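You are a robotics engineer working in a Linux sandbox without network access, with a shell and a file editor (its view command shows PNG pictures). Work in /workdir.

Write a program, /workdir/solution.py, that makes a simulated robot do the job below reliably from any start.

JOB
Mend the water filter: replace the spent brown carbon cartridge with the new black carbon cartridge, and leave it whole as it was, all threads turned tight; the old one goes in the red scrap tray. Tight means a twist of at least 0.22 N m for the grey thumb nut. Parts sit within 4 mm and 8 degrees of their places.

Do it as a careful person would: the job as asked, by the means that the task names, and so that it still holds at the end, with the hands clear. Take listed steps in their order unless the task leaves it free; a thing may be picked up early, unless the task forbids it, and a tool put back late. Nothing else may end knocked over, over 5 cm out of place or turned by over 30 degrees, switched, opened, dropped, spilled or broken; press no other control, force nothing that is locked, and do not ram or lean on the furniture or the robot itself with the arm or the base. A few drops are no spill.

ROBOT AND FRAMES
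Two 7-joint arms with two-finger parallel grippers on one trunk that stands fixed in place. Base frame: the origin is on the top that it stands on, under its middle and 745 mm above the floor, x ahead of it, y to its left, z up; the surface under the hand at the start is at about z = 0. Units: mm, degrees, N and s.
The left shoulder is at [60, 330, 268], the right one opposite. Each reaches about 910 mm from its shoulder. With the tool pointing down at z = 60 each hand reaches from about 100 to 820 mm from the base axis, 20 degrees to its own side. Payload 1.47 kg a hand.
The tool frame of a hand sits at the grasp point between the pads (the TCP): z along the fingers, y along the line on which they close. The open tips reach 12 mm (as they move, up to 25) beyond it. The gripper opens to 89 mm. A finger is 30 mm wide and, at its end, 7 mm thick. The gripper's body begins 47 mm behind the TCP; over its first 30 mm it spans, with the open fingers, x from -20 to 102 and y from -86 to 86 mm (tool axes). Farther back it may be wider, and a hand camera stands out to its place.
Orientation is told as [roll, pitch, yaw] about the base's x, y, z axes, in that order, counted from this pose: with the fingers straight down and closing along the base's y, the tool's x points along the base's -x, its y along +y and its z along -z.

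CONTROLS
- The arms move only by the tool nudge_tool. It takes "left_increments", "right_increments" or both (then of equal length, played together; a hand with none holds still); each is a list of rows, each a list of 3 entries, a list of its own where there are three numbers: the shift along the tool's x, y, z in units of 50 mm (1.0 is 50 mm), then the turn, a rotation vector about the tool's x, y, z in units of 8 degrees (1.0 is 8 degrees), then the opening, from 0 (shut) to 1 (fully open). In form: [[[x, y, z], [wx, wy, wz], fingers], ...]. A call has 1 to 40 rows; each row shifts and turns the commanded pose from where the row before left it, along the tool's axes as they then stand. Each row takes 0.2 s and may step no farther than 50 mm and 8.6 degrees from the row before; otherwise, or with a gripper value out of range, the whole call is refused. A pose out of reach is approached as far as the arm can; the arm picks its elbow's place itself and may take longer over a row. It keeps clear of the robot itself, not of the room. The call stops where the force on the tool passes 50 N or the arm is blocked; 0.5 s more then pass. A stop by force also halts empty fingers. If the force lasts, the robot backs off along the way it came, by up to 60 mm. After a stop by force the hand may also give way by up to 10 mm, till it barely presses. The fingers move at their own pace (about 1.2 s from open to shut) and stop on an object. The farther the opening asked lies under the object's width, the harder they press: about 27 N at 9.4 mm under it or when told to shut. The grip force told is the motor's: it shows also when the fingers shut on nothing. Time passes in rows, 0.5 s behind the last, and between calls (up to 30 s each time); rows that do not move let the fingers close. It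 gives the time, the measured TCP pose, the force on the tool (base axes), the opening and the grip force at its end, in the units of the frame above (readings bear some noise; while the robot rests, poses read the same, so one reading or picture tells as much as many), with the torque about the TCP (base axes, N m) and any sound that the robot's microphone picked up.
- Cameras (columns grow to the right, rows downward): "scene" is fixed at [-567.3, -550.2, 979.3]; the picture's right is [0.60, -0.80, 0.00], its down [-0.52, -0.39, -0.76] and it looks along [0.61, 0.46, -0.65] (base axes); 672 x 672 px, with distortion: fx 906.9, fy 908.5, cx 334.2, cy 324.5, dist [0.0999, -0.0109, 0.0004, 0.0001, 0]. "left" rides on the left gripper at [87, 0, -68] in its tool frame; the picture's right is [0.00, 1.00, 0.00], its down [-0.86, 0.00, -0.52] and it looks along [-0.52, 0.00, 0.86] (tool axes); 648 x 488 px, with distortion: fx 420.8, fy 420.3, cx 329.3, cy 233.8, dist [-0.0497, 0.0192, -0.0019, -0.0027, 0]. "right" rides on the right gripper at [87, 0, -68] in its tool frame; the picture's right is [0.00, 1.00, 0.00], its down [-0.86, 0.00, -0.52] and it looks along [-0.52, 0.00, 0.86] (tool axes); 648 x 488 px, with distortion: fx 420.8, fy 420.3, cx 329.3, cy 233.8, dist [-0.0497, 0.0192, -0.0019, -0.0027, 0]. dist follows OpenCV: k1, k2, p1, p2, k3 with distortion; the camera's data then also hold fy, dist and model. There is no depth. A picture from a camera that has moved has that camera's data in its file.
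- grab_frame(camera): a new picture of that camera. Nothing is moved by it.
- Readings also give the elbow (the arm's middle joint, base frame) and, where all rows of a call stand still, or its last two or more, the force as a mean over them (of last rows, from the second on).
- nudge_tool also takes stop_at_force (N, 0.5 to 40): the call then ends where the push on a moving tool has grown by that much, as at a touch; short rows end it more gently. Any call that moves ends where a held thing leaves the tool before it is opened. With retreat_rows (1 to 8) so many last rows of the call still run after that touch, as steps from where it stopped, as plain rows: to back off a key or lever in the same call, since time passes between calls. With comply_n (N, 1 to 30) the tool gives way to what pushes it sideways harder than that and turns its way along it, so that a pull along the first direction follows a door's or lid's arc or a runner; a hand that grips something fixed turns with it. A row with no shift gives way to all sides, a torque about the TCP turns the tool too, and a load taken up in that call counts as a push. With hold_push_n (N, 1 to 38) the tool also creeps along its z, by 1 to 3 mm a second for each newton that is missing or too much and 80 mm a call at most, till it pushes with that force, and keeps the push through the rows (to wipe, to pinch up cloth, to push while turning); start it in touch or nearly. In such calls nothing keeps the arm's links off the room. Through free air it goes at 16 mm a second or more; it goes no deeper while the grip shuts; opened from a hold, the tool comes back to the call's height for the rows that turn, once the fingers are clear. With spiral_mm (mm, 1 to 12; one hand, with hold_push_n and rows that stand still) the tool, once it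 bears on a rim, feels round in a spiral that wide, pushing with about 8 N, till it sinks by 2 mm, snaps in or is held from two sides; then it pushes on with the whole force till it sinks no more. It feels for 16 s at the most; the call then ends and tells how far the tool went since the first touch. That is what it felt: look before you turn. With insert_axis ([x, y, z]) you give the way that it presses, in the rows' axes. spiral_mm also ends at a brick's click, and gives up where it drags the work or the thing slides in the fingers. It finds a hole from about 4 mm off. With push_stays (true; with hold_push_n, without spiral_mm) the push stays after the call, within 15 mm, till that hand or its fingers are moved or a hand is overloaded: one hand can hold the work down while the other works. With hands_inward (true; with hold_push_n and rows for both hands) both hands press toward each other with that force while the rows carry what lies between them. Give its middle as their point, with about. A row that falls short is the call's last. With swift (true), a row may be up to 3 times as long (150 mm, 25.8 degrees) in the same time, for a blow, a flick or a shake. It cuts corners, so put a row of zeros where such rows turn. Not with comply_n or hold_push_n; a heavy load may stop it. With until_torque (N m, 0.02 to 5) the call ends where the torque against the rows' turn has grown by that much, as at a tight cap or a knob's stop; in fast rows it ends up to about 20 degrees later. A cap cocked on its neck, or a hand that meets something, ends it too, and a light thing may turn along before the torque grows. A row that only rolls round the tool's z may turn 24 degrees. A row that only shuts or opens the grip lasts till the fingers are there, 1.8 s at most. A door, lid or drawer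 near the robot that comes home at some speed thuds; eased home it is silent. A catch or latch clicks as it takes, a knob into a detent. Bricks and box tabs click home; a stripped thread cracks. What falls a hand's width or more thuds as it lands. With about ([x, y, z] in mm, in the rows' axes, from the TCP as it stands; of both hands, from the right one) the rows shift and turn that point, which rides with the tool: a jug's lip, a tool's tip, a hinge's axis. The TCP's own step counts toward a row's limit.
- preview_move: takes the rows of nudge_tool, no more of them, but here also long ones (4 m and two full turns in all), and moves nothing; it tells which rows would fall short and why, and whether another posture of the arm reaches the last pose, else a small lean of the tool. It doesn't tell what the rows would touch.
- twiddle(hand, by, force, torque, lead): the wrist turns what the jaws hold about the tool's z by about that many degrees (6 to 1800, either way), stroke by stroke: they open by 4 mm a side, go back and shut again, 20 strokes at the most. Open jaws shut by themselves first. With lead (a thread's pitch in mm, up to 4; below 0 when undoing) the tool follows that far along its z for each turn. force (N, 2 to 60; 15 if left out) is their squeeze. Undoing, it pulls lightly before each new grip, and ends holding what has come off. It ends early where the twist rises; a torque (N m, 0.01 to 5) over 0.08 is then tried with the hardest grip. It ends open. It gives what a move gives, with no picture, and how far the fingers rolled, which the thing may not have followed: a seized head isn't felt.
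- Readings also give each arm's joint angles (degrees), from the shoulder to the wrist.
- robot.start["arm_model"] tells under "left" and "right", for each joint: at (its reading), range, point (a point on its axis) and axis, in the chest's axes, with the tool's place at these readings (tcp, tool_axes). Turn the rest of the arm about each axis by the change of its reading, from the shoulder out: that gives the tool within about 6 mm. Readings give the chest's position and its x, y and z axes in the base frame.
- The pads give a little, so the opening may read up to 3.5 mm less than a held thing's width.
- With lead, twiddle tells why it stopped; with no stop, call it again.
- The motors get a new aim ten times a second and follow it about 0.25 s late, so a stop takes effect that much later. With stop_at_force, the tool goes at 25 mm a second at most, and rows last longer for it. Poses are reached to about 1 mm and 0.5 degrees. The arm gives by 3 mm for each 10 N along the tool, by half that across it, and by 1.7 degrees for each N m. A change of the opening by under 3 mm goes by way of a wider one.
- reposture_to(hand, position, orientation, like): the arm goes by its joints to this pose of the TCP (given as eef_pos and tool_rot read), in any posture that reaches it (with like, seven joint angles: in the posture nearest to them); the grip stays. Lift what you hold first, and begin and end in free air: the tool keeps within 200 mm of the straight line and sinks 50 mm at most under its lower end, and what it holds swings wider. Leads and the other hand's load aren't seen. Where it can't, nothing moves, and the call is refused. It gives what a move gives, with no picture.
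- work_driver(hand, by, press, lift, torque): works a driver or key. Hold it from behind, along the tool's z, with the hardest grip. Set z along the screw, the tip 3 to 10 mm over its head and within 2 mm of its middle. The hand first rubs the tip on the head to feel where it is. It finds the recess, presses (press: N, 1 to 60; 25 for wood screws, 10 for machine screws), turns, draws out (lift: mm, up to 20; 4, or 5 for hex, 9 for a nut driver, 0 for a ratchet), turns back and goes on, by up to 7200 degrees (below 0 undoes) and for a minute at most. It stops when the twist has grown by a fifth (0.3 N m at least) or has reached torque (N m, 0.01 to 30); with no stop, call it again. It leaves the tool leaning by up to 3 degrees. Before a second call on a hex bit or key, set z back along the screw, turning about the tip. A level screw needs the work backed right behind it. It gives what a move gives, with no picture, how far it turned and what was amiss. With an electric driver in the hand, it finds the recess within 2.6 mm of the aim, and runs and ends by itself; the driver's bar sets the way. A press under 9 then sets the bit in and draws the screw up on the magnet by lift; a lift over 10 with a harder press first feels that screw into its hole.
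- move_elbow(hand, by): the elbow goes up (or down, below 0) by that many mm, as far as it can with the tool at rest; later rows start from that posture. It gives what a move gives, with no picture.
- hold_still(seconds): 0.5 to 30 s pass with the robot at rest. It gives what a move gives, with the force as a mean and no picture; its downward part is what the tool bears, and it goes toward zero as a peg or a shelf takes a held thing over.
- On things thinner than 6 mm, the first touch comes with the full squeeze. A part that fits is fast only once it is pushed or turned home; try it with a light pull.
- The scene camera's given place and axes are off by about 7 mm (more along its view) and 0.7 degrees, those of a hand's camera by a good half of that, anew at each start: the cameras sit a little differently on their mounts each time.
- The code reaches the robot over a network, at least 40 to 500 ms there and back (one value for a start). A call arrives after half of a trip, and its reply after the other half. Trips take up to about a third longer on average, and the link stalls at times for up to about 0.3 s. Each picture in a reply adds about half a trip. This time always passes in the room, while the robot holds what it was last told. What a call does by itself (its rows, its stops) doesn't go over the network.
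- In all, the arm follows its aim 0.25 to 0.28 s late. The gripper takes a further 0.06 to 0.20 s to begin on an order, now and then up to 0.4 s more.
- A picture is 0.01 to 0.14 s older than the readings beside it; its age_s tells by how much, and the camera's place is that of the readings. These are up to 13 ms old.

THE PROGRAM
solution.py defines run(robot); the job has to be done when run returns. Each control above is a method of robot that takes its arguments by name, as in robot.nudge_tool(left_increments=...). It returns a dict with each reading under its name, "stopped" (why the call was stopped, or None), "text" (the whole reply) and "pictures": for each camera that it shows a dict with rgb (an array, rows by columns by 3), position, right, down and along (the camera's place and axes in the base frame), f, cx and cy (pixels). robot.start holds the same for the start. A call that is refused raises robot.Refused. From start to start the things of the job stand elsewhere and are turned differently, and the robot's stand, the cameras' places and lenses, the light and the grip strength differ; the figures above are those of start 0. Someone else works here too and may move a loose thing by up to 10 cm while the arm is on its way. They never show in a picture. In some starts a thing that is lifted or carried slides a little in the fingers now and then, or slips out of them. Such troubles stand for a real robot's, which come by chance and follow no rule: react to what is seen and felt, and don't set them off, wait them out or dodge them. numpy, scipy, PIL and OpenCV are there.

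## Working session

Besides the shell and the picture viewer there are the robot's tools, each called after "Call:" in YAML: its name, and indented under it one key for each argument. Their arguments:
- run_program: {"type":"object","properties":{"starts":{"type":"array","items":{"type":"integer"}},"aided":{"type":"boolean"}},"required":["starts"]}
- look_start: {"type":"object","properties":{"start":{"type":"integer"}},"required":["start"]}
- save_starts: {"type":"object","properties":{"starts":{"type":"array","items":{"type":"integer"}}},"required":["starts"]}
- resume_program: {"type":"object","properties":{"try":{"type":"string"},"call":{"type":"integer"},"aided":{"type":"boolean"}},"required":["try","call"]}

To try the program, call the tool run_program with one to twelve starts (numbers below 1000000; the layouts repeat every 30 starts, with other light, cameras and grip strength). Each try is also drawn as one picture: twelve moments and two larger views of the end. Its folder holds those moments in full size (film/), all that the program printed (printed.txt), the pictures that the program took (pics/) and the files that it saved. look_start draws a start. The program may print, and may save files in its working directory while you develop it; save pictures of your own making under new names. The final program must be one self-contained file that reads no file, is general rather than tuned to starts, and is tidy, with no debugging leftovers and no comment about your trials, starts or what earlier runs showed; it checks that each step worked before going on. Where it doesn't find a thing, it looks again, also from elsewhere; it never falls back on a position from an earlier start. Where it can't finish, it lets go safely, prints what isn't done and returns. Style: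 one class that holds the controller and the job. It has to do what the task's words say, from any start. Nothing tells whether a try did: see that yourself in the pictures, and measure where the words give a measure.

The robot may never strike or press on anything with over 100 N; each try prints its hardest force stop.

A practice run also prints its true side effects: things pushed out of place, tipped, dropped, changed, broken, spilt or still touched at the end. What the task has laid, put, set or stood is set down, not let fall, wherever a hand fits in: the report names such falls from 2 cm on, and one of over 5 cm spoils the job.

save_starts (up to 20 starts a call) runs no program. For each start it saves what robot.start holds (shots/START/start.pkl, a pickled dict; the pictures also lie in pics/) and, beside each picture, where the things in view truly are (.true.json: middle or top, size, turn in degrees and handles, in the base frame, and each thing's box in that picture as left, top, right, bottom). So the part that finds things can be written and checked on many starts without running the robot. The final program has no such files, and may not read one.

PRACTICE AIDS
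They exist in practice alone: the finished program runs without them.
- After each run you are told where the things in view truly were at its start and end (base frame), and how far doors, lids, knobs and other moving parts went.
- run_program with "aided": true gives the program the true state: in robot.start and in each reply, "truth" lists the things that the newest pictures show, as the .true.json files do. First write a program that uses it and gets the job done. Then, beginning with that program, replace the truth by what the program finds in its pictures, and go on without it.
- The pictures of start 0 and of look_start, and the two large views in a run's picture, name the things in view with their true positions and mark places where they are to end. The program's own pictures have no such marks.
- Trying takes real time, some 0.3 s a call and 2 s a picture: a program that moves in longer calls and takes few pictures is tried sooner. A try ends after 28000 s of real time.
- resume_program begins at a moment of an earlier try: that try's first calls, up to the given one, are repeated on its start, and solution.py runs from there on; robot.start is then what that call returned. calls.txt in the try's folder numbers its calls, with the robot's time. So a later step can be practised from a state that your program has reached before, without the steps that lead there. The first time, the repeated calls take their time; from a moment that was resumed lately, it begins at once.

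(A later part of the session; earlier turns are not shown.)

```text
truly, at the start (base frame, mm): water filter base middle [175.0, 54.0, 91.0], turned -125.0 degrees; blue mineral cartridge middle [166.0, 60.0, 47.0], turned -125.0 degrees; new black carbon cartridge middle [25.0, -198.0, 15.0], turned 137.0 degrees; orange spacer disc middle [166.0, 60.0, 98.0], turned -125.0 degrees; white pleated cartridge middle [166.0, 60.0, 119.0], turned -125.0 degrees; clear filter housing middle [166.0, 60.0, 94.0], turned -125.0 degrees; grey thumb nut middle [166.0, 60.0, 163.0], turned -125.0 degrees; yellow end cap middle [166.0, 60.0, 180.0], turned -125.0 degrees; spent brown carbon cartridge middle [166.0, 60.0, 77.0], turned -125.0 degrees; water filter leaflet middle [438.0, 119.0, 133.0], turned -84.0 degrees; green tray middle [224.0, -144.0, 6.0], turned -97.0 degrees; red scrap tray middle [213.0, 261.0, 6.0], turned -81.0 degrees
truly, at the end (base frame, mm): water filter base middle [175.0, 54.0, 91.0], turned -125.0 degrees; blue mineral cartridge middle [166.0, 60.0, 47.0], turned -125.0 degrees; new black carbon cartridge middle [25.0, -198.0, 15.0], turned 137.0 degrees; orange spacer disc middle [166.0, 60.0, 98.0], turned -125.0 degrees; white pleated cartridge middle [166.0, 60.0, 119.0], turned -125.0 degrees; clear filter housing middle [166.0, 60.0, 94.0], turned -125.0 degrees; grey thumb nut middle [166.0, 60.0, 163.0], turned -125.0 degrees; yellow end cap middle [166.0, 60.0, 180.0], turned -125.0 degrees; spent brown carbon cartridge middle [166.0, 60.0, 77.0], turned -125.0 degrees; water filter leaflet middle [438.0, 119.0, 133.0], turned -84.0 degrees; red scrap tray middle [213.0, 261.0, 6.0], turned -81.0 degrees; green tray middle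 [224.0, -144.0, 6.0], turned -97.0 degrees
rep t=4.7/5 [329.8, 599.9, 419.7] e [-0.2 -0.1 -0.3] [0.2 0.1 0.1] F [0.7, 0.5, 0.4] T [0.02, -0.02, 0.0] w 88.9 0.0 q [-39 -16  -5 102  -2  94 -88] 
rep t=6.5/7 [406.3, -339.5, 419.5] e [-0.6 -0.6 -0.5] [ 0.1 -0.2 -0.1] F [-0.6, 0.3, -0.1] T [0.02, -0.02, 0.01] w 88.9 0.1 q [   3  -16  -20  104   23  104 -112] 
go t=8.8/13 [270.1, -226.7, 419.3] e [-0.2 -1.3 -0.7] [-0.3 -0.1 -0.1] F [0.3, 0.9, -0.2] T [-0.03, -0.02, 0.01] w 88.9 0.0 q [  15  -30   -9  114   20  115 -126] 
go t=12.4/20 [279.1, 90.6, 420.4] e [ 0.2 -2.5  0.4] [ 0.3 -0.  -0.1] F [-0.2, 0.2, -0.6] T [0.01, -0.03, 0.0] w 88.9 0.1 q [  36   14   15   72   25  109 -114] 
go t=15.6/26 [169.8, 79.5, 300.0] e [-1.4  0.2  0. ] [-0.   0.1 -0.2] F [0.4, 0.3, 0.7] T [-0.01, 0.03, 0.0] w 88.9 0.2 q [ 42 -14  25 120  17  72 -83] 
go t=17.2/30 [165.3, 59.4, 240.1] e [-0.7 -0.6  0.1] [ 0.1  0.2 -0.2] F [-0.2, 0.4, 0.4] T [0.01, 0.0, 0.0] w 88.9 0.0 q [ 42 -15  30 129   9  65 -77] 
roll t=18.4/31 [166.1, 60.0, 239.4] e [ 0.1  0.  -0.6] [-0.1  0.3  0.1] F [0.0, 1.1, -0.6] T [-0.03, 0.0, -0.01] w 88.9 0.1 q [  48  -14   25  128    7   65 -121] 
roll t=20.5/37 [165.9, 60.1, 240.3] e [-0.1  0.1  0.3] [ 0.1  0.2 -0.4] F [-0.1, 0.1, 0.4] T [0.02, 0.0, 0.02] w 88.9 0.0 q [ 39 -16  33 128  10  65 -48] 
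roll t=22.5/40 [165.7, 60.0, 239.5] e [-0.3  0.  -0.5] [ 0.1  0.1 -0.2] F [-0.5, 0.2, 0.3] T [0.02, 0.01, -0.04] w 88.9 0.1 q [ 27 -18  44 128  14  66  23] 
roll t=24.7/44 [165.6, 60.0, 239.8] e [-0.4  0.  -0.2] [ 0.   0.  -0.1] F [-0.5, -0.3, 0.3] T [0.02, -0.01, 0.02] w 88.9 0.1 q [ 13 -24  55 128  21  68  93] 
roll t=26.5/49 [165.5, 60.1, 240.3] e [-0.5  0.1  0.3] [ 0.1 -0.   0.1] F [0.4, 0.5, 0.9] T [0.01, 0.02, 0.01] w 88.9 0.0 q [ 25 -19  45 128  14  66  38] 
go t=28.3/51 [166.2, 60.8, 249.9] e [ 0.2  0.8 -0.1] [ 0.2 -0.   0.2] F [-0.1, 0.9, 0.6] T [-0.03, -0.01, 0.01] w 88.9 0.1 q [ 23  11  43 105  15  94  39]

start 14: the program ran to its end; ended at 32 s after 22 calls; force stops 0; side effects: none; picture: runs/010_start14/film.png
truly, at the start (base frame, mm): water filter base middle [199.0, 3.0, 91.0], turned -153.0 degrees; blue mineral cartridge middle [193.0, 13.0, 47.0], turned -153.0 degrees; new black carbon cartridge middle [78.0, -227.0, 15.0], turned -164.0 degrees; orange spacer disc middle [193.0, 13.0, 98.0], turned -153.0 degrees; white pleated cartridge middle [193.0, 13.0, 119.0], turned -153.0 degrees; clear filter housing middle [193.0, 13.0, 94.0], turned -153.0 degrees; grey thumb nut middle [193.0, 13.0, 163.0], turned -153.0 degrees; yellow end cap middle [193.0, 13.0, 180.0], turned -153.0 degrees; spent brown carbon cartridge middle [193.0, 13.0, 77.0], turned -153.0 degrees; purifier scrap top [266.0, 205.0, 4.0], turned -92.0 degrees; green tray middle [281.0, -259.0, 6.0], turned -80.0 degrees; water filter leaflet middle [465.0, 68.0, 133.0], turned -89.0 degrees; red scrap tray middle [266.0, 205.0, 6.0], turned -92.0 degrees
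truly, at the end (base frame, mm): water filter base middle [199.0, 3.0, 91.0], turned -153.0 degrees; blue mineral cartridge middle [193.0, 13.0, 47.0], turned -153.0 degrees; new black carbon cartridge middle [78.0, -227.0, 15.0], turned -164.0 degrees; orange spacer disc middle [193.0, 13.0, 98.0], turned -153.0 degrees; white pleated cartridge middle [193.0, 13.0, 119.0], turned -153.0 degrees; clear filter housing middle [193.0, 13.0, 94.0], turned -153.0 degrees; grey thumb nut middle [193.0, 13.0, 163.0], turned -153.0 degrees; yellow end cap middle [193.0, 13.0, 180.0], turned -153.0 degrees; spent brown carbon cartridge middle [193.0, 13.0, 77.0], turned -153.0 degrees; purifier scrap top [266.0, 205.0, 4.0], turned -92.0 degrees; water filter leaflet middle [465.0, 68.0, 133.0], turned -89.0 degrees; red scrap tray middle [266.0, 205.0, 6.0], turned -92.0 degrees; green tray middle [281.0, -259.0, 6.0], turned -80.0 degrees
rep t=4.4/5 [330.1, 600.2, 419.9] e [ 0.1  0.2 -0.1] [0.1 0.  0.1] F [-0.7, 0.1, -1.1] T [0.0, 0.01, 0.02] w 88.9 0.0 q [-38 -16  -5 102  -2  94 -88] 
rep t=6.7/8 [406.6, -338.9, 419.9] e [-0.3 -0.  -0.1] [-0.1  0.1 -0. ] F [-0.5, 0.1, 0.0] T [0.0, -0.01, 0.01] w 88.7 0.1 q [   4  -16  -21  104   23  104 -112] 
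go t=9.3/14 [270.4, -228.1, 420.5] e [ 0.1 -2.7  0.5] [-0.1 -0.3 -0. ] F [-0.8, 0.1, 0.5] T [0.01, -0.02, 0.04] w 88.7 0.1 q [  16  -30  -10  114   20  115 -126] 
go t=13.1/20 [279.8, 91.6, 422.3] e [ 0.9 -1.5  2.3] [-0.2  0.1 -0.1] F [0.1, -0.3, -1.1] T [0.0, -0.01, -0.01] w 88.7 0.0 q [  36   14   15   70   25  110 -113] 
go t=16.4/28 [199.3, 31.6, 298.4] e [-0.9 -0.  -1.6] [ 0.1  0.  -0.2] F [0.0, -0.2, 0.6] T [-0.01, 0.01, 0.02] w 88.7 0.1 q [ 38 -22  21 126  18  73 -86] 
go t=18.4/33 [191.4, 12.3, 239.3] e [-1.6 -0.7 -0.7] [ 0.1 -0.1 -0.1] F [-0.1, 0.5, -0.8] T [-0.01, 0.03, -0.03] w 88.7 0.1 q [ 38 -23  27 135  11  66 -80] 
roll t=19.7/36 [191.4, 12.1, 239.6] e [-1.6 -0.9 -0.4] [ 0.1 -0.2  0.1] F [-0.1, 0.0, 0.6] T [-0.01, 0.03, -0.01] w 88.7 0.1 q [  46  -22   20  135    8   65 -122] 
roll t=22.1/41 [192.7, 13.0, 240.2] e [-0.3  0.   0.2] [-0.3 -0.  -0.3] F [1.1, -0.6, -0.2] T [0.02, 0.01, 0.03] w 88.7 0.1 q [ 32 -24  33 134  14  67 -52] 
roll t=24.4/45 [193.6, 12.9, 239.9] e [ 0.6 -0.1 -0.1] [-0.3  0.1 -0.2] F [0.4, 0.7, 0.0] T [0.04, -0.01, -0.03] w 88.7 0.1 q [ 16 -30  45 134  22  70  16] 
roll t=26.6/50 [193.2, 13.4, 240.4] e [0.2 0.4 0.4] [-0.1 -0.2 -0.2] F [-0.1, 0.2, -0.8] T [0.01, 0.03, 0.02] w 88.7 0.1 q [  1 -40  56 133  33  76  81] 
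roll t=28.7/55 [193.0, 13.4, 239.8] e [ 0.   0.4 -0.2] [-0.1 -0.1  0.4] F [0.1, -0.6, -0.1] T [-0.02, 0.0, 0.02] w 88.7 0.1 q [ 14 -31  47 134  23  70  29] 
go t=30.7/57 [193.6, 13.2, 250.4] e [0.6 0.2 0.4] [-0.1 -0.2 -0.1] F [-0.4, 0.4, 0.6] T [-0.04, 0.01, -0.01] w 88.7 0.1 q [  9   2  47 113  19  94  34]

start 17: the program ran to its end; ended at 29 s after 22 calls; force stops 0; side effects: none; picture: runs/010_start17/film.png
truly, at the start (base frame, mm): water filter base middle [170.0, -38.0, 91.0], turned -63.0 degrees; blue mineral cartridge middle [160.0, -43.0, 47.0], turned -63.0 degrees; new black carbon cartridge middle [48.0, -216.0, 15.0], turned 135.0 degrees; orange spacer disc middle [160.0, -43.0, 98.0], turned -63.0 degrees; white pleated cartridge middle [160.0, -43.0, 119.0], turned -63.0 degrees; clear filter housing middle [160.0, -43.0, 94.0], turned -63.0 degrees; grey thumb nut middle [160.0, -43.0, 163.0], turned -63.0 degrees; yellow end cap middle [160.0, -43.0, 180.0], turned -63.0 degrees; spent brown carbon cartridge middle [160.0, -43.0, 77.0], turned -63.0 degrees; purifier scrap top [220.0, 228.0, 4.0], turned -92.0 degrees; water filter leaflet middle [407.0, 21.0, 133.0], turned -88.0 degrees; green tray middle [219.0, -265.0, 6.0], turned -89.0 degrees
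truly, at the end (base frame, mm): water filter base middle [170.0, -38.0, 91.0], turned -63.0 degrees; blue mineral cartridge middle [160.0, -43.0, 47.0], turned -63.0 degrees; new black carbon cartridge middle [48.0, -216.0, 15.0], turned 135.0 degrees; orange spacer disc middle [160.0, -43.0, 98.0], turned -63.0 degrees; white pleated cartridge middle [160.0, -43.0, 119.0], turned -63.0 degrees; clear filter housing middle [160.0, -43.0, 94.0], turned -63.0 degrees; grey thumb nut middle [160.0, -43.0, 163.0], turned -63.0 degrees; yellow end cap middle [160.0, -43.0, 180.0], turned -63.0 degrees; spent brown carbon cartridge middle [160.0, -43.0, 77.0], turned -63.0 degrees; purifier scrap top [220.0, 228.0, 4.0], turned -92.0 degrees; water filter leaflet middle [407.0, 21.0, 133.0], turned -88.0 degrees; green tray middle [219.0, -265.0, 6.0], turned -89.0 degrees; red scrap tray middle [220.0, 228.0, 6.0], turned -92.0 degrees
rep t=4.2/4 [330.4, 599.2, 419.8] e [ 0.4 -0.8 -0.2] [0.1 0.2 0. ] F [-0.3, -0.3, 1.0] T [-0.03, 0.0, -0.02] w 88.7 0.0 q [-38 -16  -5 102  -2  94 -88] 
rep t=6.8/7 [406.9, -338.9, 419.5] e [ 0.  -0.  -0.5] [ 0.2 -0.  -0.1] F [-0.2, 0.4, 0.8] T [-0.01, -0.01, -0.01] w 88.8 0.1 q [   3  -16  -20  104   23  104 -112] 
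go t=8.9/12 [269.7, -225.3, 419.7] e [-0.6  0.1 -0.3] [ 0.1 -0.1  0.1] F [-0.2, 0.1, 0.8] T [-0.03, -0.01, 0.01] w 88.8 0.0 q [  16  -30   -9  115   20  115 -126] 
go t=12.4/16 [280.1, 92.5, 420.4] e [ 1.2 -0.6  0.4] [-0.2 -0.2 -0.2] F [0.0, 0.0, 0.8] T [-0.03, 0.02, 0.03] w 88.8 0.1 q [  36   14   15   71   24  109 -113] 
go t=15.3/21 [165.8, -24.5, 300.3] e [-0.8 -0.4  0.3] [-0.1 -0.1  0. ] F [0.1, -0.7, -0.3] T [-0.02, 0.03, 0.01] w 88.8 0.1 q [ 36 -36  21 135  22  79 -91] 
go t=16.9/24 [160.6, -41.8, 240.4] e [0.6 1.2 0.4] [-0.2 -0.1 -0.2] F [0.1, 0.6, -1.0] T [0.01, -0.02, 0.03] w 88.8 0.0 q [ 36 -39  29 144  19  72 -88] 
roll t=18.2/25 [160.8, -42.8, 240.1] e [0.8 0.2 0.1] [ 0.  -0.2 -0.1] F [0.4, 0.6, 0.2] T [-0.04, 0.0, 0.03] w 88.8 0.1 q [  47  -36   20  145   12   70 -126] 
roll t=20.8/31 [159.3, -42.9, 239.8] e [-0.7  0.1 -0.2] [0.1 0.  0. ] F [-0.4, 0.4, -0.8] T [0.01, 0.0, -0.01] w 88.8 0.0 q [ 29 -42  34 144  23  74 -62] 
roll t=22.8/34 [159.3, -43.1, 239.4] e [-0.7 -0.1 -0.6] [-0.  -0.1 -0.2] F [0.0, -0.1, -0.3] T [0.0, 0.0, -0.02] w 88.8 0.1 q [ 12 -52  45 143  35  81   2] 
roll t=24.7/38 [159.6, -42.9, 239.7] e [-0.4  0.1 -0.3] [ 0.  -0.3 -0.3] F [-0.7, 0.0, 0.3] T [-0.04, -0.03, 0.01] w 88.8 0.0 q [ -4 -67  51 141  46  93  65] 
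roll t=26.4/42 [159.7, -43.1, 239.7] e [-0.3 -0.1 -0.3] [0.  0.2 0.1] F [-0.6, -0.2, -0.4] T [-0.01, 0.01, 0.02] w 88.8 0.0 q [  8 -55  47 142  37  83  14] 
go t=28.3/44 [159.9, -43.5, 250.3] e [-0.1 -0.5  0.3] [ 0.  -0.1  0. ] F [0.1, 0.1, -0.4] T [0.0, -0.01, 0.02] w 88.8 0.0 q [ -6 -19  55 124  28 101  19]

start 24: the program ran to its end; ended at 32 s after 22 calls; force stops 0; side effects: none; picture: runs/010_start24/film.png
truly, at the start (base frame, mm): water filter base middle [211.0, -140.0, 91.0], turned -95.0 degrees; blue mineral cartridge middle [200.0, -139.0, 47.0], turned -95.0 degrees; new black carbon cartridge middle [27.0, -143.0, 15.0], turned -17.0 degrees; orange spacer disc middle [200.0, -139.0, 98.0], turned -95.0 degrees; white pleated cartridge middle [200.0, -139.0, 119.0], turned -95.0 degrees; clear filter housing middle [200.0, -139.0, 94.0], turned -95.0 degrees; grey thumb nut middle [200.0, -139.0, 163.0], turned -95.0 degrees; yellow end cap middle [200.0, -139.0, 180.0], turned -95.0 degrees; spent brown carbon cartridge middle [200.0, -139.0, 77.0], turned -95.0 degrees; purifier scrap top [222.0, 178.0, 4.0], turned -93.0 degrees; water filter leaflet middle [426.0, -27.0, 133.0], turned -85.0 degrees; green tray middle [213.0, -314.0, 6.0], turned -91.0 degrees
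truly, at the end (base frame, mm): water filter base middle [211.0, -140.0, 91.0], turned -95.0 degrees; blue mineral cartridge middle [200.0, -139.0, 47.0], turned -95.0 degrees; new black carbon cartridge middle [27.0, -143.0, 15.0], turned -17.0 degrees; orange spacer disc middle [200.0, -139.0, 98.0], turned -95.0 degrees; white pleated cartridge middle [200.0, -139.0, 119.0], turned -95.0 degrees; clear filter housing middle [200.0, -139.0, 94.0], turned -95.0 degrees; grey thumb nut middle [200.0, -139.0, 163.0], turned -95.0 degrees; yellow end cap middle [200.0, -139.0, 180.0], turned -95.0 degrees; spent brown carbon cartridge middle [200.0, -139.0, 77.0], turned -95.0 degrees; purifier scrap top [222.0, 178.0, 4.0], turned -93.0 degrees; water filter leaflet middle [426.0, -27.0, 133.0], turned -85.0 degrees; green tray middle [213.0, -314.0, 6.0], turned -91.0 degrees; red scrap tray middle [222.0, 178.0, 6.0], turned -93.0 degrees
rep t=4.0/4 [328.8, 601.0, 419.5] e [-1.2  1.  -0.5] [0.  0.1 0. ] F [0.1, -0.2, -0.1] T [-0.02, 0.0, -0.04] w 88.6 0.1 q [-38 -16  -6 102  -2  94 -89] head pan, tilt: [-1.8, 69.3]
rep t=10.1/9 [406.6, -339.0, 419.9] e [-0.3 -0.1 -0.1] [-0.1 -0.  -0.2] F [0.0, 1.1, -1.0] T [0.03, 0.0, 0.04] w 88.8 0.0 q [   1  -16  -18  104   24  104 -113] head pan, tilt: [-1.8, 69.3]
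go t=13.0/15 [270.8, -225.2, 417.7] e [ 0.5  0.2 -2.3] [-0.1  0.1  0. ] F [0.4, 0.2, -0.4] T [-0.02, 0.03, 0.01] w 88.8 0.0 q [  16  -30   -9  115   20  115 -126] head pan, tilt: [-1.8, 69.3]
go t=15.9/19 [279.3, 93.3, 419.8] e [ 0.4  0.2 -0.2] [-0.3  0.1  0. ] F [-0.6, -0.3, -0.6] T [0.03, 0.02, -0.01] w 88.8 0.0 q [  36   14   15   71   24  110 -113] head pan, tilt: [-1.8, 69.3]
go t=18.6/24 [213.0, -121.9, 298.1] e [ 1.2  1.  -1.9] [ 0.1 -0.1  0. ] F [0.5, 0.1, -0.6] T [-0.03, -0.01, 0.04] w 88.8 0.1 q [ 25 -49  13 144  20  84 -92] head pan, tilt: [-1.8, 69.3]
go t=20.9/27 [200.8, -137.7, 239.8] e [ 0.8  1.3 -0.2] [ 0.2 -0.2 -0.1] F [-1.1, 0.1, 0.5] T [0.01, -0.01, 0.02] w 88.8 0.0 q [ 26 -54  21 154  17  78 -88] head pan, tilt: [-1.8, 69.3]
roll t=22.1/30 [200.3, -138.1, 239.4] e [ 0.3  0.9 -0.6] [ 0.1 -0.1  0.2] F [0.0, 1.2, 0.0] T [0.03, 0.0, 0.0] w 88.8 0.1 q [  38  -51   12  154   10   76 -125] head pan, tilt: [-1.8, 69.3]
roll t=24.2/34 [200.2, -138.5, 239.8] e [ 0.2  0.5 -0.2] [ 0.1 -0.3  0. ] F [-0.3, -0.8, -0.3] T [0.02, 0.0, 0.0] w 88.8 0.0 q [ 18 -57  26 153  22  81 -64] head pan, tilt: [-1.8, 69.3]
roll t=26.3/37 [200.0, -138.8, 240.3] e [0.  0.2 0.3] [-0.1  0.2 -0.4] F [0.9, 0.0, 0.6] T [0.01, 0.04, -0.01] w 88.8 0.0 q [ -2 -67  38 151  34  91  -4] head pan, tilt: [-1.8, 69.3]
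roll t=28.2/42 [200.4, -138.2, 239.6] e [ 0.4  0.8 -0.4] [-0.1 -0.2 -0.3] F [0.0, -0.3, -0.6] T [0.02, -0.02, 0.0] w 88.8 0.0 q [-21 -82  43 149  44 104  57] head pan, tilt: [-1.8, 69.3]
roll t=30.0/45 [200.1, -138.3, 239.4] e [ 0.1  0.7 -0.6] [0.1 0.4 0. ] F [-0.6, -0.6, -0.1] T [0.03, -0.05, 0.01] w 88.8 0.1 q [ -6 -70  40 151  37  93   8] head pan, tilt: [-1.8, 69.3]
go t=31.8/47 [199.7, -138.7, 250.2] e [-0.3  0.3  0.2] [ 0.1  0.1 -0.1] F [0.0, -0.7, -0.5] T [-0.02, 0.01, 0.01] w 88.8 0.0 q [-20 -34  45 135  30 107   8] head pan, tilt: [-1.8, 69.3]

start 25: the program ran to its end; ended at 32 s after 22 calls; force stops 1, the hardest at 50 N; side effects: none; picture: runs/010_start25/film.png
truly, at the start (base frame, mm): water filter base middle [32.0, -163.0, 91.0], turned -110.0 degrees; blue mineral cartridge middle [21.0, -159.0, 47.0], turned -110.0 degrees; new black carbon cartridge middle [196.0, -195.0, 15.0], turned 115.0 degrees; orange spacer disc middle [21.0, -159.0, 98.0], turned -110.0 degrees; white pleated cartridge middle [21.0, -159.0, 119.0], turned -110.0 degrees; clear filter housing middle [21.0, -159.0, 94.0], turned -110.0 degrees; grey thumb nut middle [21.0, -159.0, 163.0], turned -110.0 degrees; yellow end cap middle [21.0, -159.0, 180.0], turned -110.0 degrees; spent brown carbon cartridge middle [21.0, -159.0, 77.0], turned -110.0 degrees; purifier scrap top [218.0, 103.0, 4.0], turned -99.0 degrees; water filter leaflet middle [428.0, -67.0, 133.0], turned -90.0 degrees; red scrap tray middle [218.0, 103.0, 6.0], turned -99.0 degrees
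truly, at the end (base frame, mm): water filter base middle [32.0, -163.0, 91.0], turned -110.0 degrees; blue mineral cartridge middle [21.0, -159.0, 47.0], turned -110.0 degrees; new black carbon cartridge middle [196.0, -195.0, 15.0], turned 115.0 degrees; orange spacer disc middle [21.0, -159.0, 98.0], turned -110.0 degrees; white pleated cartridge middle [21.0, -159.0, 119.0], turned -110.0 degrees; clear filter housing middle [21.0, -159.0, 94.0], turned -110.0 degrees; grey thumb nut middle [21.0, -159.0, 163.0], turned -110.0 degrees; yellow end cap middle [21.0, -159.0, 180.0], turned -110.0 degrees; spent brown carbon cartridge middle [21.0, -159.0, 77.0], turned -110.0 degrees; purifier scrap top [218.0, 103.0, 4.0], turned -99.0 degrees; green tray middle [214.0, -311.0, 6.0], turned -94.0 degrees; red scrap tray middle [218.0, 103.0, 6.0], turned -99.0 degrees; water filter leaflet middle [428.0, -67.0, 133.0], turned -90.0 degrees
rep t=3.0/3 [528.4, 281.4, 442.2] e [ 198.4 -318.6   22.2] [  2.4  -1.1 -80.8] F [0.7, 0.5, 0.0] T [0.0, -0.02, -0.03] w 88.8 0.0 q [  13    1   -6   80   -1   96 -120] stops so far: 1, the hardest at 50 N | stopped (left hand): the force on the tool passed its limit at 50 N (the readings are from after the stop); th
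rep t=8.9/9 [406.4, -338.8, 419.5] e [-0.5  0.1 -0.5] [ 0.1 -0.2  0.2] F [-0.1, 0.6, -0.5] T [0.0, 0.01, 0.0] w 88.8 0.0 q [   4  -16  -20  104   23  104 -113] stops so far: 1, the hardest at 50 N
go t=11.3/16 [269.8, -223.4, 419.2] e [-0.5  2.  -0.8] [-0.1 -0.   0.2] F [-1.2, -0.4, 0.0] T [0.04, 0.0, 0.01] w 88.8 0.1 q [  16  -30   -9  115   20  115 -126] stops so far: 1, the hardest at 50 N
go t=14.3/21 [279.8, 92.7, 417.4] e [ 0.9 -0.4 -2.6] [-0.   0.2  0.1] F [0.3, 0.1, 0.2] T [0.03, 0.03, -0.03] w 88.8 0.0 q [  36   14   15   72   25  109 -114] stops so far: 1, the hardest at 50 N
go t=17.4/28 [14.5, -138.2, 299.1] e [-2.1  1.3 -0.9] [ 0.1 -0.   0. ] F [0.6, 0.6, 0.3] T [0.03, 0.02, 0.01] w 88.8 0.1 q [  47  -68   22  147   30  103 -112] stops so far: 1, the hardest at 50 N
go t=19.5/32 [20.2, -158.8, 240.0] e [-0.8  0.2  0. ] [-0.2  0.1 -0. ] F [0.6, 0.3, 0.4] T [0.02, -0.03, 0.02] w 88.8 0.0 q [  57  -76   27  158   26   96 -106] stops so far: 1, the hardest at 50 N
roll t=20.8/34 [20.5, -159.0, 240.1] e [-0.5  0.   0.1] [ 0.1 -0.1  0.2] F [0.4, 0.2, 0.6] T [0.0, -0.01, -0.03] w 88.8 0.0 q [  72  -71   20  159   19   91 -140] stops so far: 1, the hardest at 50 N
roll t=22.8/38 [20.4, -159.1, 239.0] e [-0.6 -0.1 -1. ] [-0.1 -0.3 -0.2] F [0.0, -0.1, 0.1] T [0.02, -0.01, 0.0] w 88.8 0.1 q [ 55 -78  28 158  28  98 -78] stops so far: 1, the hardest at 50 N
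roll t=24.8/42 [20.1, -159.1, 240.0] e [-0.9 -0.1  0. ] [ 0.1 -0.1 -0.2] F [0.1, 0.7, 0.6] T [-0.01, 0.0, 0.01] w 88.8 0.1 q [ 31 -92  34 156  37 112 -22] stops so far: 1, the hardest at 50 N
roll t=27.7/47 [20.9, -158.4, 239.6] e [-0.1  0.6 -0.4] [-0.  -0.1 -0.2] F [0.6, 0.7, -0.7] T [-0.01, 0.02, 0.02] w 88.8 0.0 q [ 57 -77  27 158  26  96  74] stops so far: 1, the hardest at 50 N
roll t=29.5/50 [21.0, -158.7, 239.8] e [ 0.   0.3 -0.2] [0.1 0.  0.2] F [-0.2, 0.6, 0.5] T [0.04, -0.01, 0.01] w 88.8 0.1 q [ 77 -70  17 160  16  89  29] stops so far: 1, the hardest at 50 N
go t=31.3/52 [20.8, -157.8, 250.4] e [-0.2  1.2  0.4] [-0.   0.1  0.1] F [-0.4, -0.4, -0.4] T [0.0, 0.0, 0.01] w 88.8 0.0 q [ 72 -35   7 145  17 102  22] stops so far: 1, the hardest at 50 N

start 26: the program ran to its end; ended at 24 s after 22 calls; force stops 0; side effects: none; picture: runs/010_start26/film.png
truly, at the start (base frame, mm): water filter base middle [174.0, 35.0, 91.0], turned -39.0 degrees; blue mineral cartridge middle [167.0, 26.0, 47.0], turned -39.0 degrees; new black carbon cartridge middle [27.0, -199.0, 15.0], turned -83.0 degrees; orange spacer disc middle [167.0, 26.0, 98.0], turned -39.0 degrees; white pleated cartridge middle [167.0, 26.0, 119.0], turned -39.0 degrees; clear filter housing middle [167.0, 26.0, 94.0], turned -39.0 degrees; grey thumb nut middle [167.0, 26.0, 163.0], turned -39.0 degrees; yellow end cap middle [167.0, 26.0, 180.0], turned -39.0 degrees; spent brown carbon cartridge middle [167.0, 26.0, 77.0], turned -39.0 degrees; purifier scrap top [211.0, 240.0, 4.0], turned -90.0 degrees; water filter leaflet middle [412.0, 127.0, 133.0], turned -85.0 degrees; green tray middle [220.0, -194.0, 6.0], turned -96.0 degrees; red scrap tray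 middle [211.0, 240.0, 6.0], turned -90.0 degrees
truly, at the end (base frame, mm): water filter base middle [174.0, 35.0, 91.0], turned -39.0 degrees; blue mineral cartridge middle [167.0, 26.0, 47.0], turned -39.0 degrees; new black carbon cartridge middle [27.0, -199.0, 15.0], turned -83.0 degrees; orange spacer disc middle [167.0, 26.0, 98.0], turned -39.0 degrees; white pleated cartridge middle [167.0, 26.0, 119.0], turned -39.0 degrees; clear filter housing middle [167.0, 26.0, 94.0], turned -39.0 degrees; grey thumb nut middle [167.0, 26.0, 163.0], turned -39.0 degrees; yellow end cap middle [167.0, 26.0, 180.0], turned -39.0 degrees; spent brown carbon cartridge middle [167.0, 26.0, 77.0], turned -39.0 degrees; purifier scrap top [211.0, 240.0, 4.0], turned -90.0 degrees; water filter leaflet middle [412.0, 127.0, 133.0], turned -85.0 degrees; red scrap tray middle [211.0, 240.0, 6.0], turned -90.0 degrees; green tray middle [220.0, -194.0, 6.0], turned -96.0 degrees
rep t=4.5/5 [330.1, 600.6, 420.4] e [0.1 0.6 0.4] [-0.  -0.1  0. ] F [-0.3, 0.0, -0.1] T [0.0, 0.01, -0.03] w 89.0 0.1 q [-38 -16  -5 102  -1  94 -89] 
rep t=6.2/7 [406.7, -339.5, 420.1] e [-0.2 -0.6  0.1] [ 0.3 -0.  -0.3] F [-0.2, 0.1, 0.4] T [0.01, -0.01, -0.03] w 88.9 0.1 q [   4  -16  -21  104   23  104 -112] 
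go t=8.3/12 [269.8, -227.4, 421.7] e [-0.5 -2.   1.7] [-0.1 -0.1  0.1] F [0.7, -1.1, -0.4] T [0.0, 0.01, 0.0] w 88.9 0.1 q [  16  -30  -10  114   20  115 -126] 
go t=10.8/17 [278.6, 92.3, 420.2] e [-0.3 -0.8  0.2] [-0.4 -0.  -0.1] F [-0.8, -0.4, -0.3] T [0.0, -0.03, 0.02] w 88.9 0.0 q [  36   14   15   71   24  109 -113] 
go t=12.7/21 [171.8, 43.2, 299.8] e [-1.  -2.  -0.2] [-0.  -0.  -0.4] F [-0.4, 0.1, 1.0] T [-0.01, 0.0, -0.02] w 88.9 0.1 q [ 40 -22  24 126  19  74 -86] 
go t=14.1/26 [165.2, 25.4, 241.1] e [-1.8 -0.6  1.1] [ 0.2 -0.1  0. ] F [0.0, -0.1, 0.0] T [-0.03, -0.02, -0.02] w 88.9 0.0 q [ 40 -23  30 134  12  66 -80] 
roll t=15.2/27 [166.1, 25.7, 240.2] e [-0.9 -0.3  0.2] [0.1 0.1 0.1] F [-0.6, 0.4, 0.1] T [0.0, -0.01, -0.01] w 88.9 0.0 q [  48  -21   22  134    9   66 -123] 
roll t=16.9/31 [167.6, 25.5, 239.6] e [ 0.6 -0.5 -0.4] [ 0.1  0.2 -0.1] F [-0.3, 0.9, 0.5] T [0.0, 0.05, -0.02] w 88.9 0.1 q [ 34 -24  35 134  15  67 -53] 
roll t=18.6/35 [166.9, 25.8, 240.2] e [-0.1 -0.2  0.2] [ 0.1  0.1 -0.4] F [0.3, -0.5, 0.0] T [-0.04, -0.03, 0.06] w 88.9 0.1 q [ 19 -30  47 134  23  70  15] 
roll t=20.4/41 [166.4, 25.9, 239.6] e [-0.6 -0.1 -0.4] [ 0.1 -0.1 -0.2] F [1.1, 0.0, 0.0] T [-0.01, 0.05, 0.04] w 88.9 0.0 q [  3 -41  57 132  35  76  80] 
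roll t=21.9/44 [167.3, 25.3, 239.9] e [ 0.3 -0.7 -0.1] [0.1 0.2 0.2] F [0.7, 0.1, 0.2] T [-0.04, 0.02, 0.01] w 88.9 0.1 q [ 16 -32  49 133  25  70  28] 
go t=23.7/46 [167.8, 26.0, 249.4] e [ 0.8  0.  -0.6] [ 0.1 -0.1  0.1] F [0.3, -0.5, 0.0] T [0.04, 0.03, -0.01] w 88.9 0.0 q [  9   4  52 112  18  94  35]
```

```bash
cd /workdir; ls runs
```

```text
003_start1
004_start1
005_start1
006_start1
007_start1
008_start1
009_start1
010_start0
010_start11
010_start13
010_start14
010_start17
010_start2
010_start24
010_start25
010_start26
010_start3
010_start5
010_start6
```

```bash
cd /workdir; ls; ls runs | head -50; cat exp/head.py; cat exp/e7.py; cat geo.py; cat mont.py; nproc; free -g
```

```text
exp
geo.py
mont.py
pics
runs
shots
solution.py
start0
truth_all.txt
view
003_start1
004_start1
005_start1
006_start1
007_start1
008_start1
009_start1
010_start0
010_start11
010_start13
010_start14
010_start17
010_start2
010_start24
010_start25
010_start26
010_start3
010_start5
010_start6
import numpy as np, pickle, time
from scipy.spatial.transform import Rotation as Rot
R0=np.diag([-1.,1.,-1.]); Z=np.array([0,0,1.])
def rpy2R(r): return Rot.from_euler('xyz',r,degrees=True).as_matrix()@R0
def R2rpy(R): return Rot.from_matrix(R@R0).as_euler('xyz',degrees=True)
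def u(a): return np.array([np.cos(np.radians(a)),np.sin(np.radians(a)),0])
def toolR(az,tilt=0.):
    return Rot.from_euler('z',az,degrees=True).as_matrix()@Rot.from_euler('y',tilt,degrees=True).as_matrix()@np.diag([1.,-1.,-1.])
class X:
    def __init__(s,robot):
        s.r=robot; s.last=s.shot=robot.start; s.open={h:(1. if s.last[h+'_grip_force']<5 else max(0,s.last[h+'_gripper_width']-12)/89) for h in ('left','right')}
        s.cmd={h:s.pose(h) for h in ('left','right')}; s.t0=time.time(); s.h='right'
    def pose(s,h): return np.array(s.last[h+'_eef_pos']),rpy2R(s.last[h+'_tool_rot'])
    def say(s,tag):
        l=s.last; h=s.h; p,R=s.pose(h)
        e=Rot.from_matrix(R@s.cmd[h][1].T).as_rotvec(degrees=True)
        skip=('left_','right_','chest','clock','right joints','left joints')
        ex=' | '.join(t[:110] for t in l['text'].split('\n') if not t.startswith(skip))
        print('%s t=%.1f/%.0f'%(tag,l['clock'],time.time()-s.t0),l[h+'_eef_pos'],'e',np.round(p-s.cmd[h][0],1),np.round(e,1),'F',l[h+'_ft_force'],'T',l[h+'_ft_torque'],'w',l[h+'_gripper_width'],l[h+'_grip_force'],'q',np.round(l[h+'_joint angles']).astype(int),ex)
    def rows(s,p,R,step,turn):
        p0,Ra=s.cmd[s.h]
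        rv=Rot.from_matrix(Ra.T@R).as_rotvec(degrees=True)
        n=int(max(1,np.ceil(np.linalg.norm(p-p0)/step),np.ceil(np.linalg.norm(rv)/turn)))
        out=[]
        for i in range(n):
            Ri=Ra@Rot.from_rotvec(rv*i/n,degrees=True).as_matrix()
            out.append([(Ri.T@(p-p0)/n/50).tolist(),(rv/n/8).tolist(),s.open[s.h]])
        return out
    def play(s,rows,**kw):
        s.last=s.r.nudge_tool(**{s.h+'_increments':rows},**kw); return s.last
    def go(s,p,R=None,step=45.,turn=8.4,w=None,tag='go',**kw):
        h=s.h; p=np.array(p,float); p0=s.cmd[h][0]
        if R is None: R=s.cmd[h][1]
        if w is not None: s.open[h]=w/89
        rows=s.rows(p,R,step,turn)
        for i in range(0,len(rows),40):
            if s.play(rows[i:i+40],**kw)['stopped']: break
        s.cmd[h]=(p,R)
        if s.last['stopped']:
            d=(p-p0)/max(1e-6,np.linalg.norm(p-p0)); s.cmd[h]=(p0+d*np.dot(s.pose(h)[0]-p0,d),R)
        s.say(tag)
        if np.linalg.norm(s.pose(h)[0]-s.cmd[h][0])>8: raise RuntimeError('short '+s.last['text'])
        return s.last
    def rel(s,d,**kw): return s.go(s.cmd[s.h][0]+np.array(d),**kw)
    def settle(s,p,tol=0.4,n=2):
        for k in range(n):
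            e=np.array(p)-s.pose(s.h)[0]
            if np.abs(e).max()<tol: break
            s.rel(e,tag=' fix')
    def grip(s,w,n=1):
        s.open[s.h]=w/89.
        s.play([[[0,0,0],[0,0,0],s.open[s.h]]]*n); s.say('grip')
    def roll(s,deg,dz=0,per=24.,tag='roll',**kw):
        n=int(np.ceil(abs(deg)/per)); p,R=s.cmd[s.h]
        s.play([[[0,0,dz/n/50],[0,0,deg/n/8],s.open[s.h]]]*n,**kw)
        if s.last['stopped']:
            Rm=s.pose(s.h)[1]; done=Rot.from_matrix(R.T@Rm).as_rotvec(degrees=True)[2]
            if done*deg<-20*abs(deg): done+=360*np.sign(deg)
            dz*=done/deg; deg=done
        s.cmd[s.h]=(p+R[:,2]*dz,R@Rot.from_euler('z',deg,degrees=True).as_matrix()); s.say(tag); return deg
    def rep(s,p,R,like=None):
        kw={} if like is None else {'like':like}
        s.last=s.r.reposture_to(hand=s.h,position=list(map(float,p)),orientation=R2rpy(R).tolist(),**kw); s.cmd[s.h]=(np.array(p,float),R); s.say('rep')
    def pic(s,c=None):
        c=c or s.h; s.shot=s.r.grab_frame(camera=c); return s.shot['pictures'][c]
    def tr(s,*names,cam=None):
        s.pic(cam); out=None
        for t in s.shot.get('truth',[]):
            if any(n in t['name'] for n in names):
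                print('   truth',t['name'],t.get('centre'),t.get('yaw'),t.get('tilt'))
                if names[0] in t['name']: out=np.array(t['centre'])
        return out
    def j7(s): return s.last[s.h+'_joint angles'][6]
def run(robot):
    x=X(robot); data=[]
    def shot(tag):
        p=x.pic(); data.append(dict(tag=tag,pic=p,truth=x.shot.get('truth'),read={k:v for k,v in x.last.items() if k.startswith('right')}))
    def truth(name):
        for d in data[::-1]:
            for t in d['truth']:
                if t['name']==name: return np.array(t['centre'])
    rows={h+'_increments':[[[0,0,-(430-x.pose(h)[0][2])/150],[0,0,0],1.]]*3 for h in ('left','right')}
    x.last=robot.nudge_tool(**rows)
    x.h='left'; x.rep([330,600,420],toolR(-45),like=[-45,-20,0,110,0,90,-90]); x.h='right'
    first=True
    for cam,az in [((400,-300),100),((240,-200),140),((240,100),170)]:
        p=np.array([*cam,420.])-u(az)*39.5
        if first: x.rep(p,toolR(az,-31),like=[5,-20,0,110,0,90,-95]); first=False
        else: x.go(p,toolR(az,-31))
        shot('survey')
    F=truth('yellow end cap')*[1,1,0]
    a0=np.degrees(np.arctan2(F[1]+330,F[0]-60))
    x.go(F+Z*300+u(a0)*20,toolR(a0+70,-10)); shot('cal')
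    x.go(F+Z*240,toolR(a0+70)); x.roll(-45); shot('cal')
    for k in range(3): x.roll(75); shot('cal')
    x.roll(-60)
    x.go(F+Z*250,toolR(a0-50,35)); shot('cal')
    pickle.dump(data,open('data.pkl','wb'))
import json,cv2,numpy as np
def load(f):
    c=json.load(open(f[:-4]+'.json')); c={k:(np.array(v,float) if isinstance(v,list) else v) for k,v in c.items()}
    c['rgb']=cv2.imread(f)[:,:,::-1].copy(); return c
def K(c): return np.array([[c['f'],0,c['cx']],[0,c['fy'],c['cy']],[0,0,1.]])
def Rc(c): return np.array([c['right'],c['down'],c['along']])
def proj(c,P):
    q=(np.atleast_2d(P)-c['position'])@Rc(c).T
    return cv2.projectPoints(q.reshape(-1,1,3),np.zeros(3),np.zeros(3),K(c),c['dist'])[0].reshape(-1,2)
def ray(c,uv):
    n=cv2.undistortPoints(np.array(uv,float).reshape(-1,1,2),K(c),c['dist']).reshape(-1,2)
    return np.c_[n,np.ones(len(n))]@Rc(c)
def planeview(c,o,a,b,ra,rb,s=2.):
    A=np.arange(ra[0],ra[1],1/s);B=np.arange(rb[1],rb[0],-1/s)
    P=o+A[None,:,None]*a+B[:,None,None]*b
    uv=proj(c,P.reshape(-1,3)).reshape(len(B),len(A),2).astype(np.float32)
    im=cv2.remap(c['rgb'][:,:,::-1].copy(),uv[...,0],uv[...,1],cv2.INTER_CUBIC)
    st=20 if ra[1]-ra[0]<400 else 100
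    for v in range(int(np.ceil(ra[0]/st))*st,int(ra[1]),st):
        x=int((v-ra[0])*s); im[::4,x]=(0,255,0); cv2.putText(im,str(v),(x+1,10),0,0.33,(0,0,255),1)
    for v in range(int(np.ceil(rb[0]/st))*st,int(rb[1]),st):
        y=min(im.shape[0]-1,int((rb[1]-v)*s)); im[y,::4]=(0,255,0); cv2.putText(im,str(v),(1,y-1),0,0.33,(0,0,255),1)
    return im
import sys,cv2,numpy as np
out=sys.argv[1]; cols=int(sys.argv[2]); sc=float(sys.argv[3]); fs=sys.argv[4:]
ims=[]
for f in fs:
    crop=None
    if '@' in f: f,c=f.split('@'); crop=list(map(int,c.split(',')))
    im=cv2.imread(f)
    if crop: im=im[crop[1]:crop[3],crop[0]:crop[2]]
    im=cv2.resize(im,None,fx=sc,fy=sc,interpolation=cv2.INTER_CUBIC if sc>1 else cv2.INTER_AREA)
    cv2.putText(im,f.split('/')[-1][:-4],(3,12),0,0.4,(255,255,0),1)
    ims.append(im)
H=max(i.shape[0] for i in ims);W=max(i.shape[1] for i in ims)
rows=(len(ims)+cols-1)//cols
M=np.zeros((H*rows,W*cols,3),np.uint8)
for k,i in enumerate(ims): M[k//cols*H:k//cols*H+i.shape[0],k%cols*W:k%cols*W+i.shape[1]]=i
cv2.imwrite(out,M)
2
               total        used        free      shared  buff/cache   available
Mem:               3           0           3           0           0           3
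Swap:              0           0           0
```

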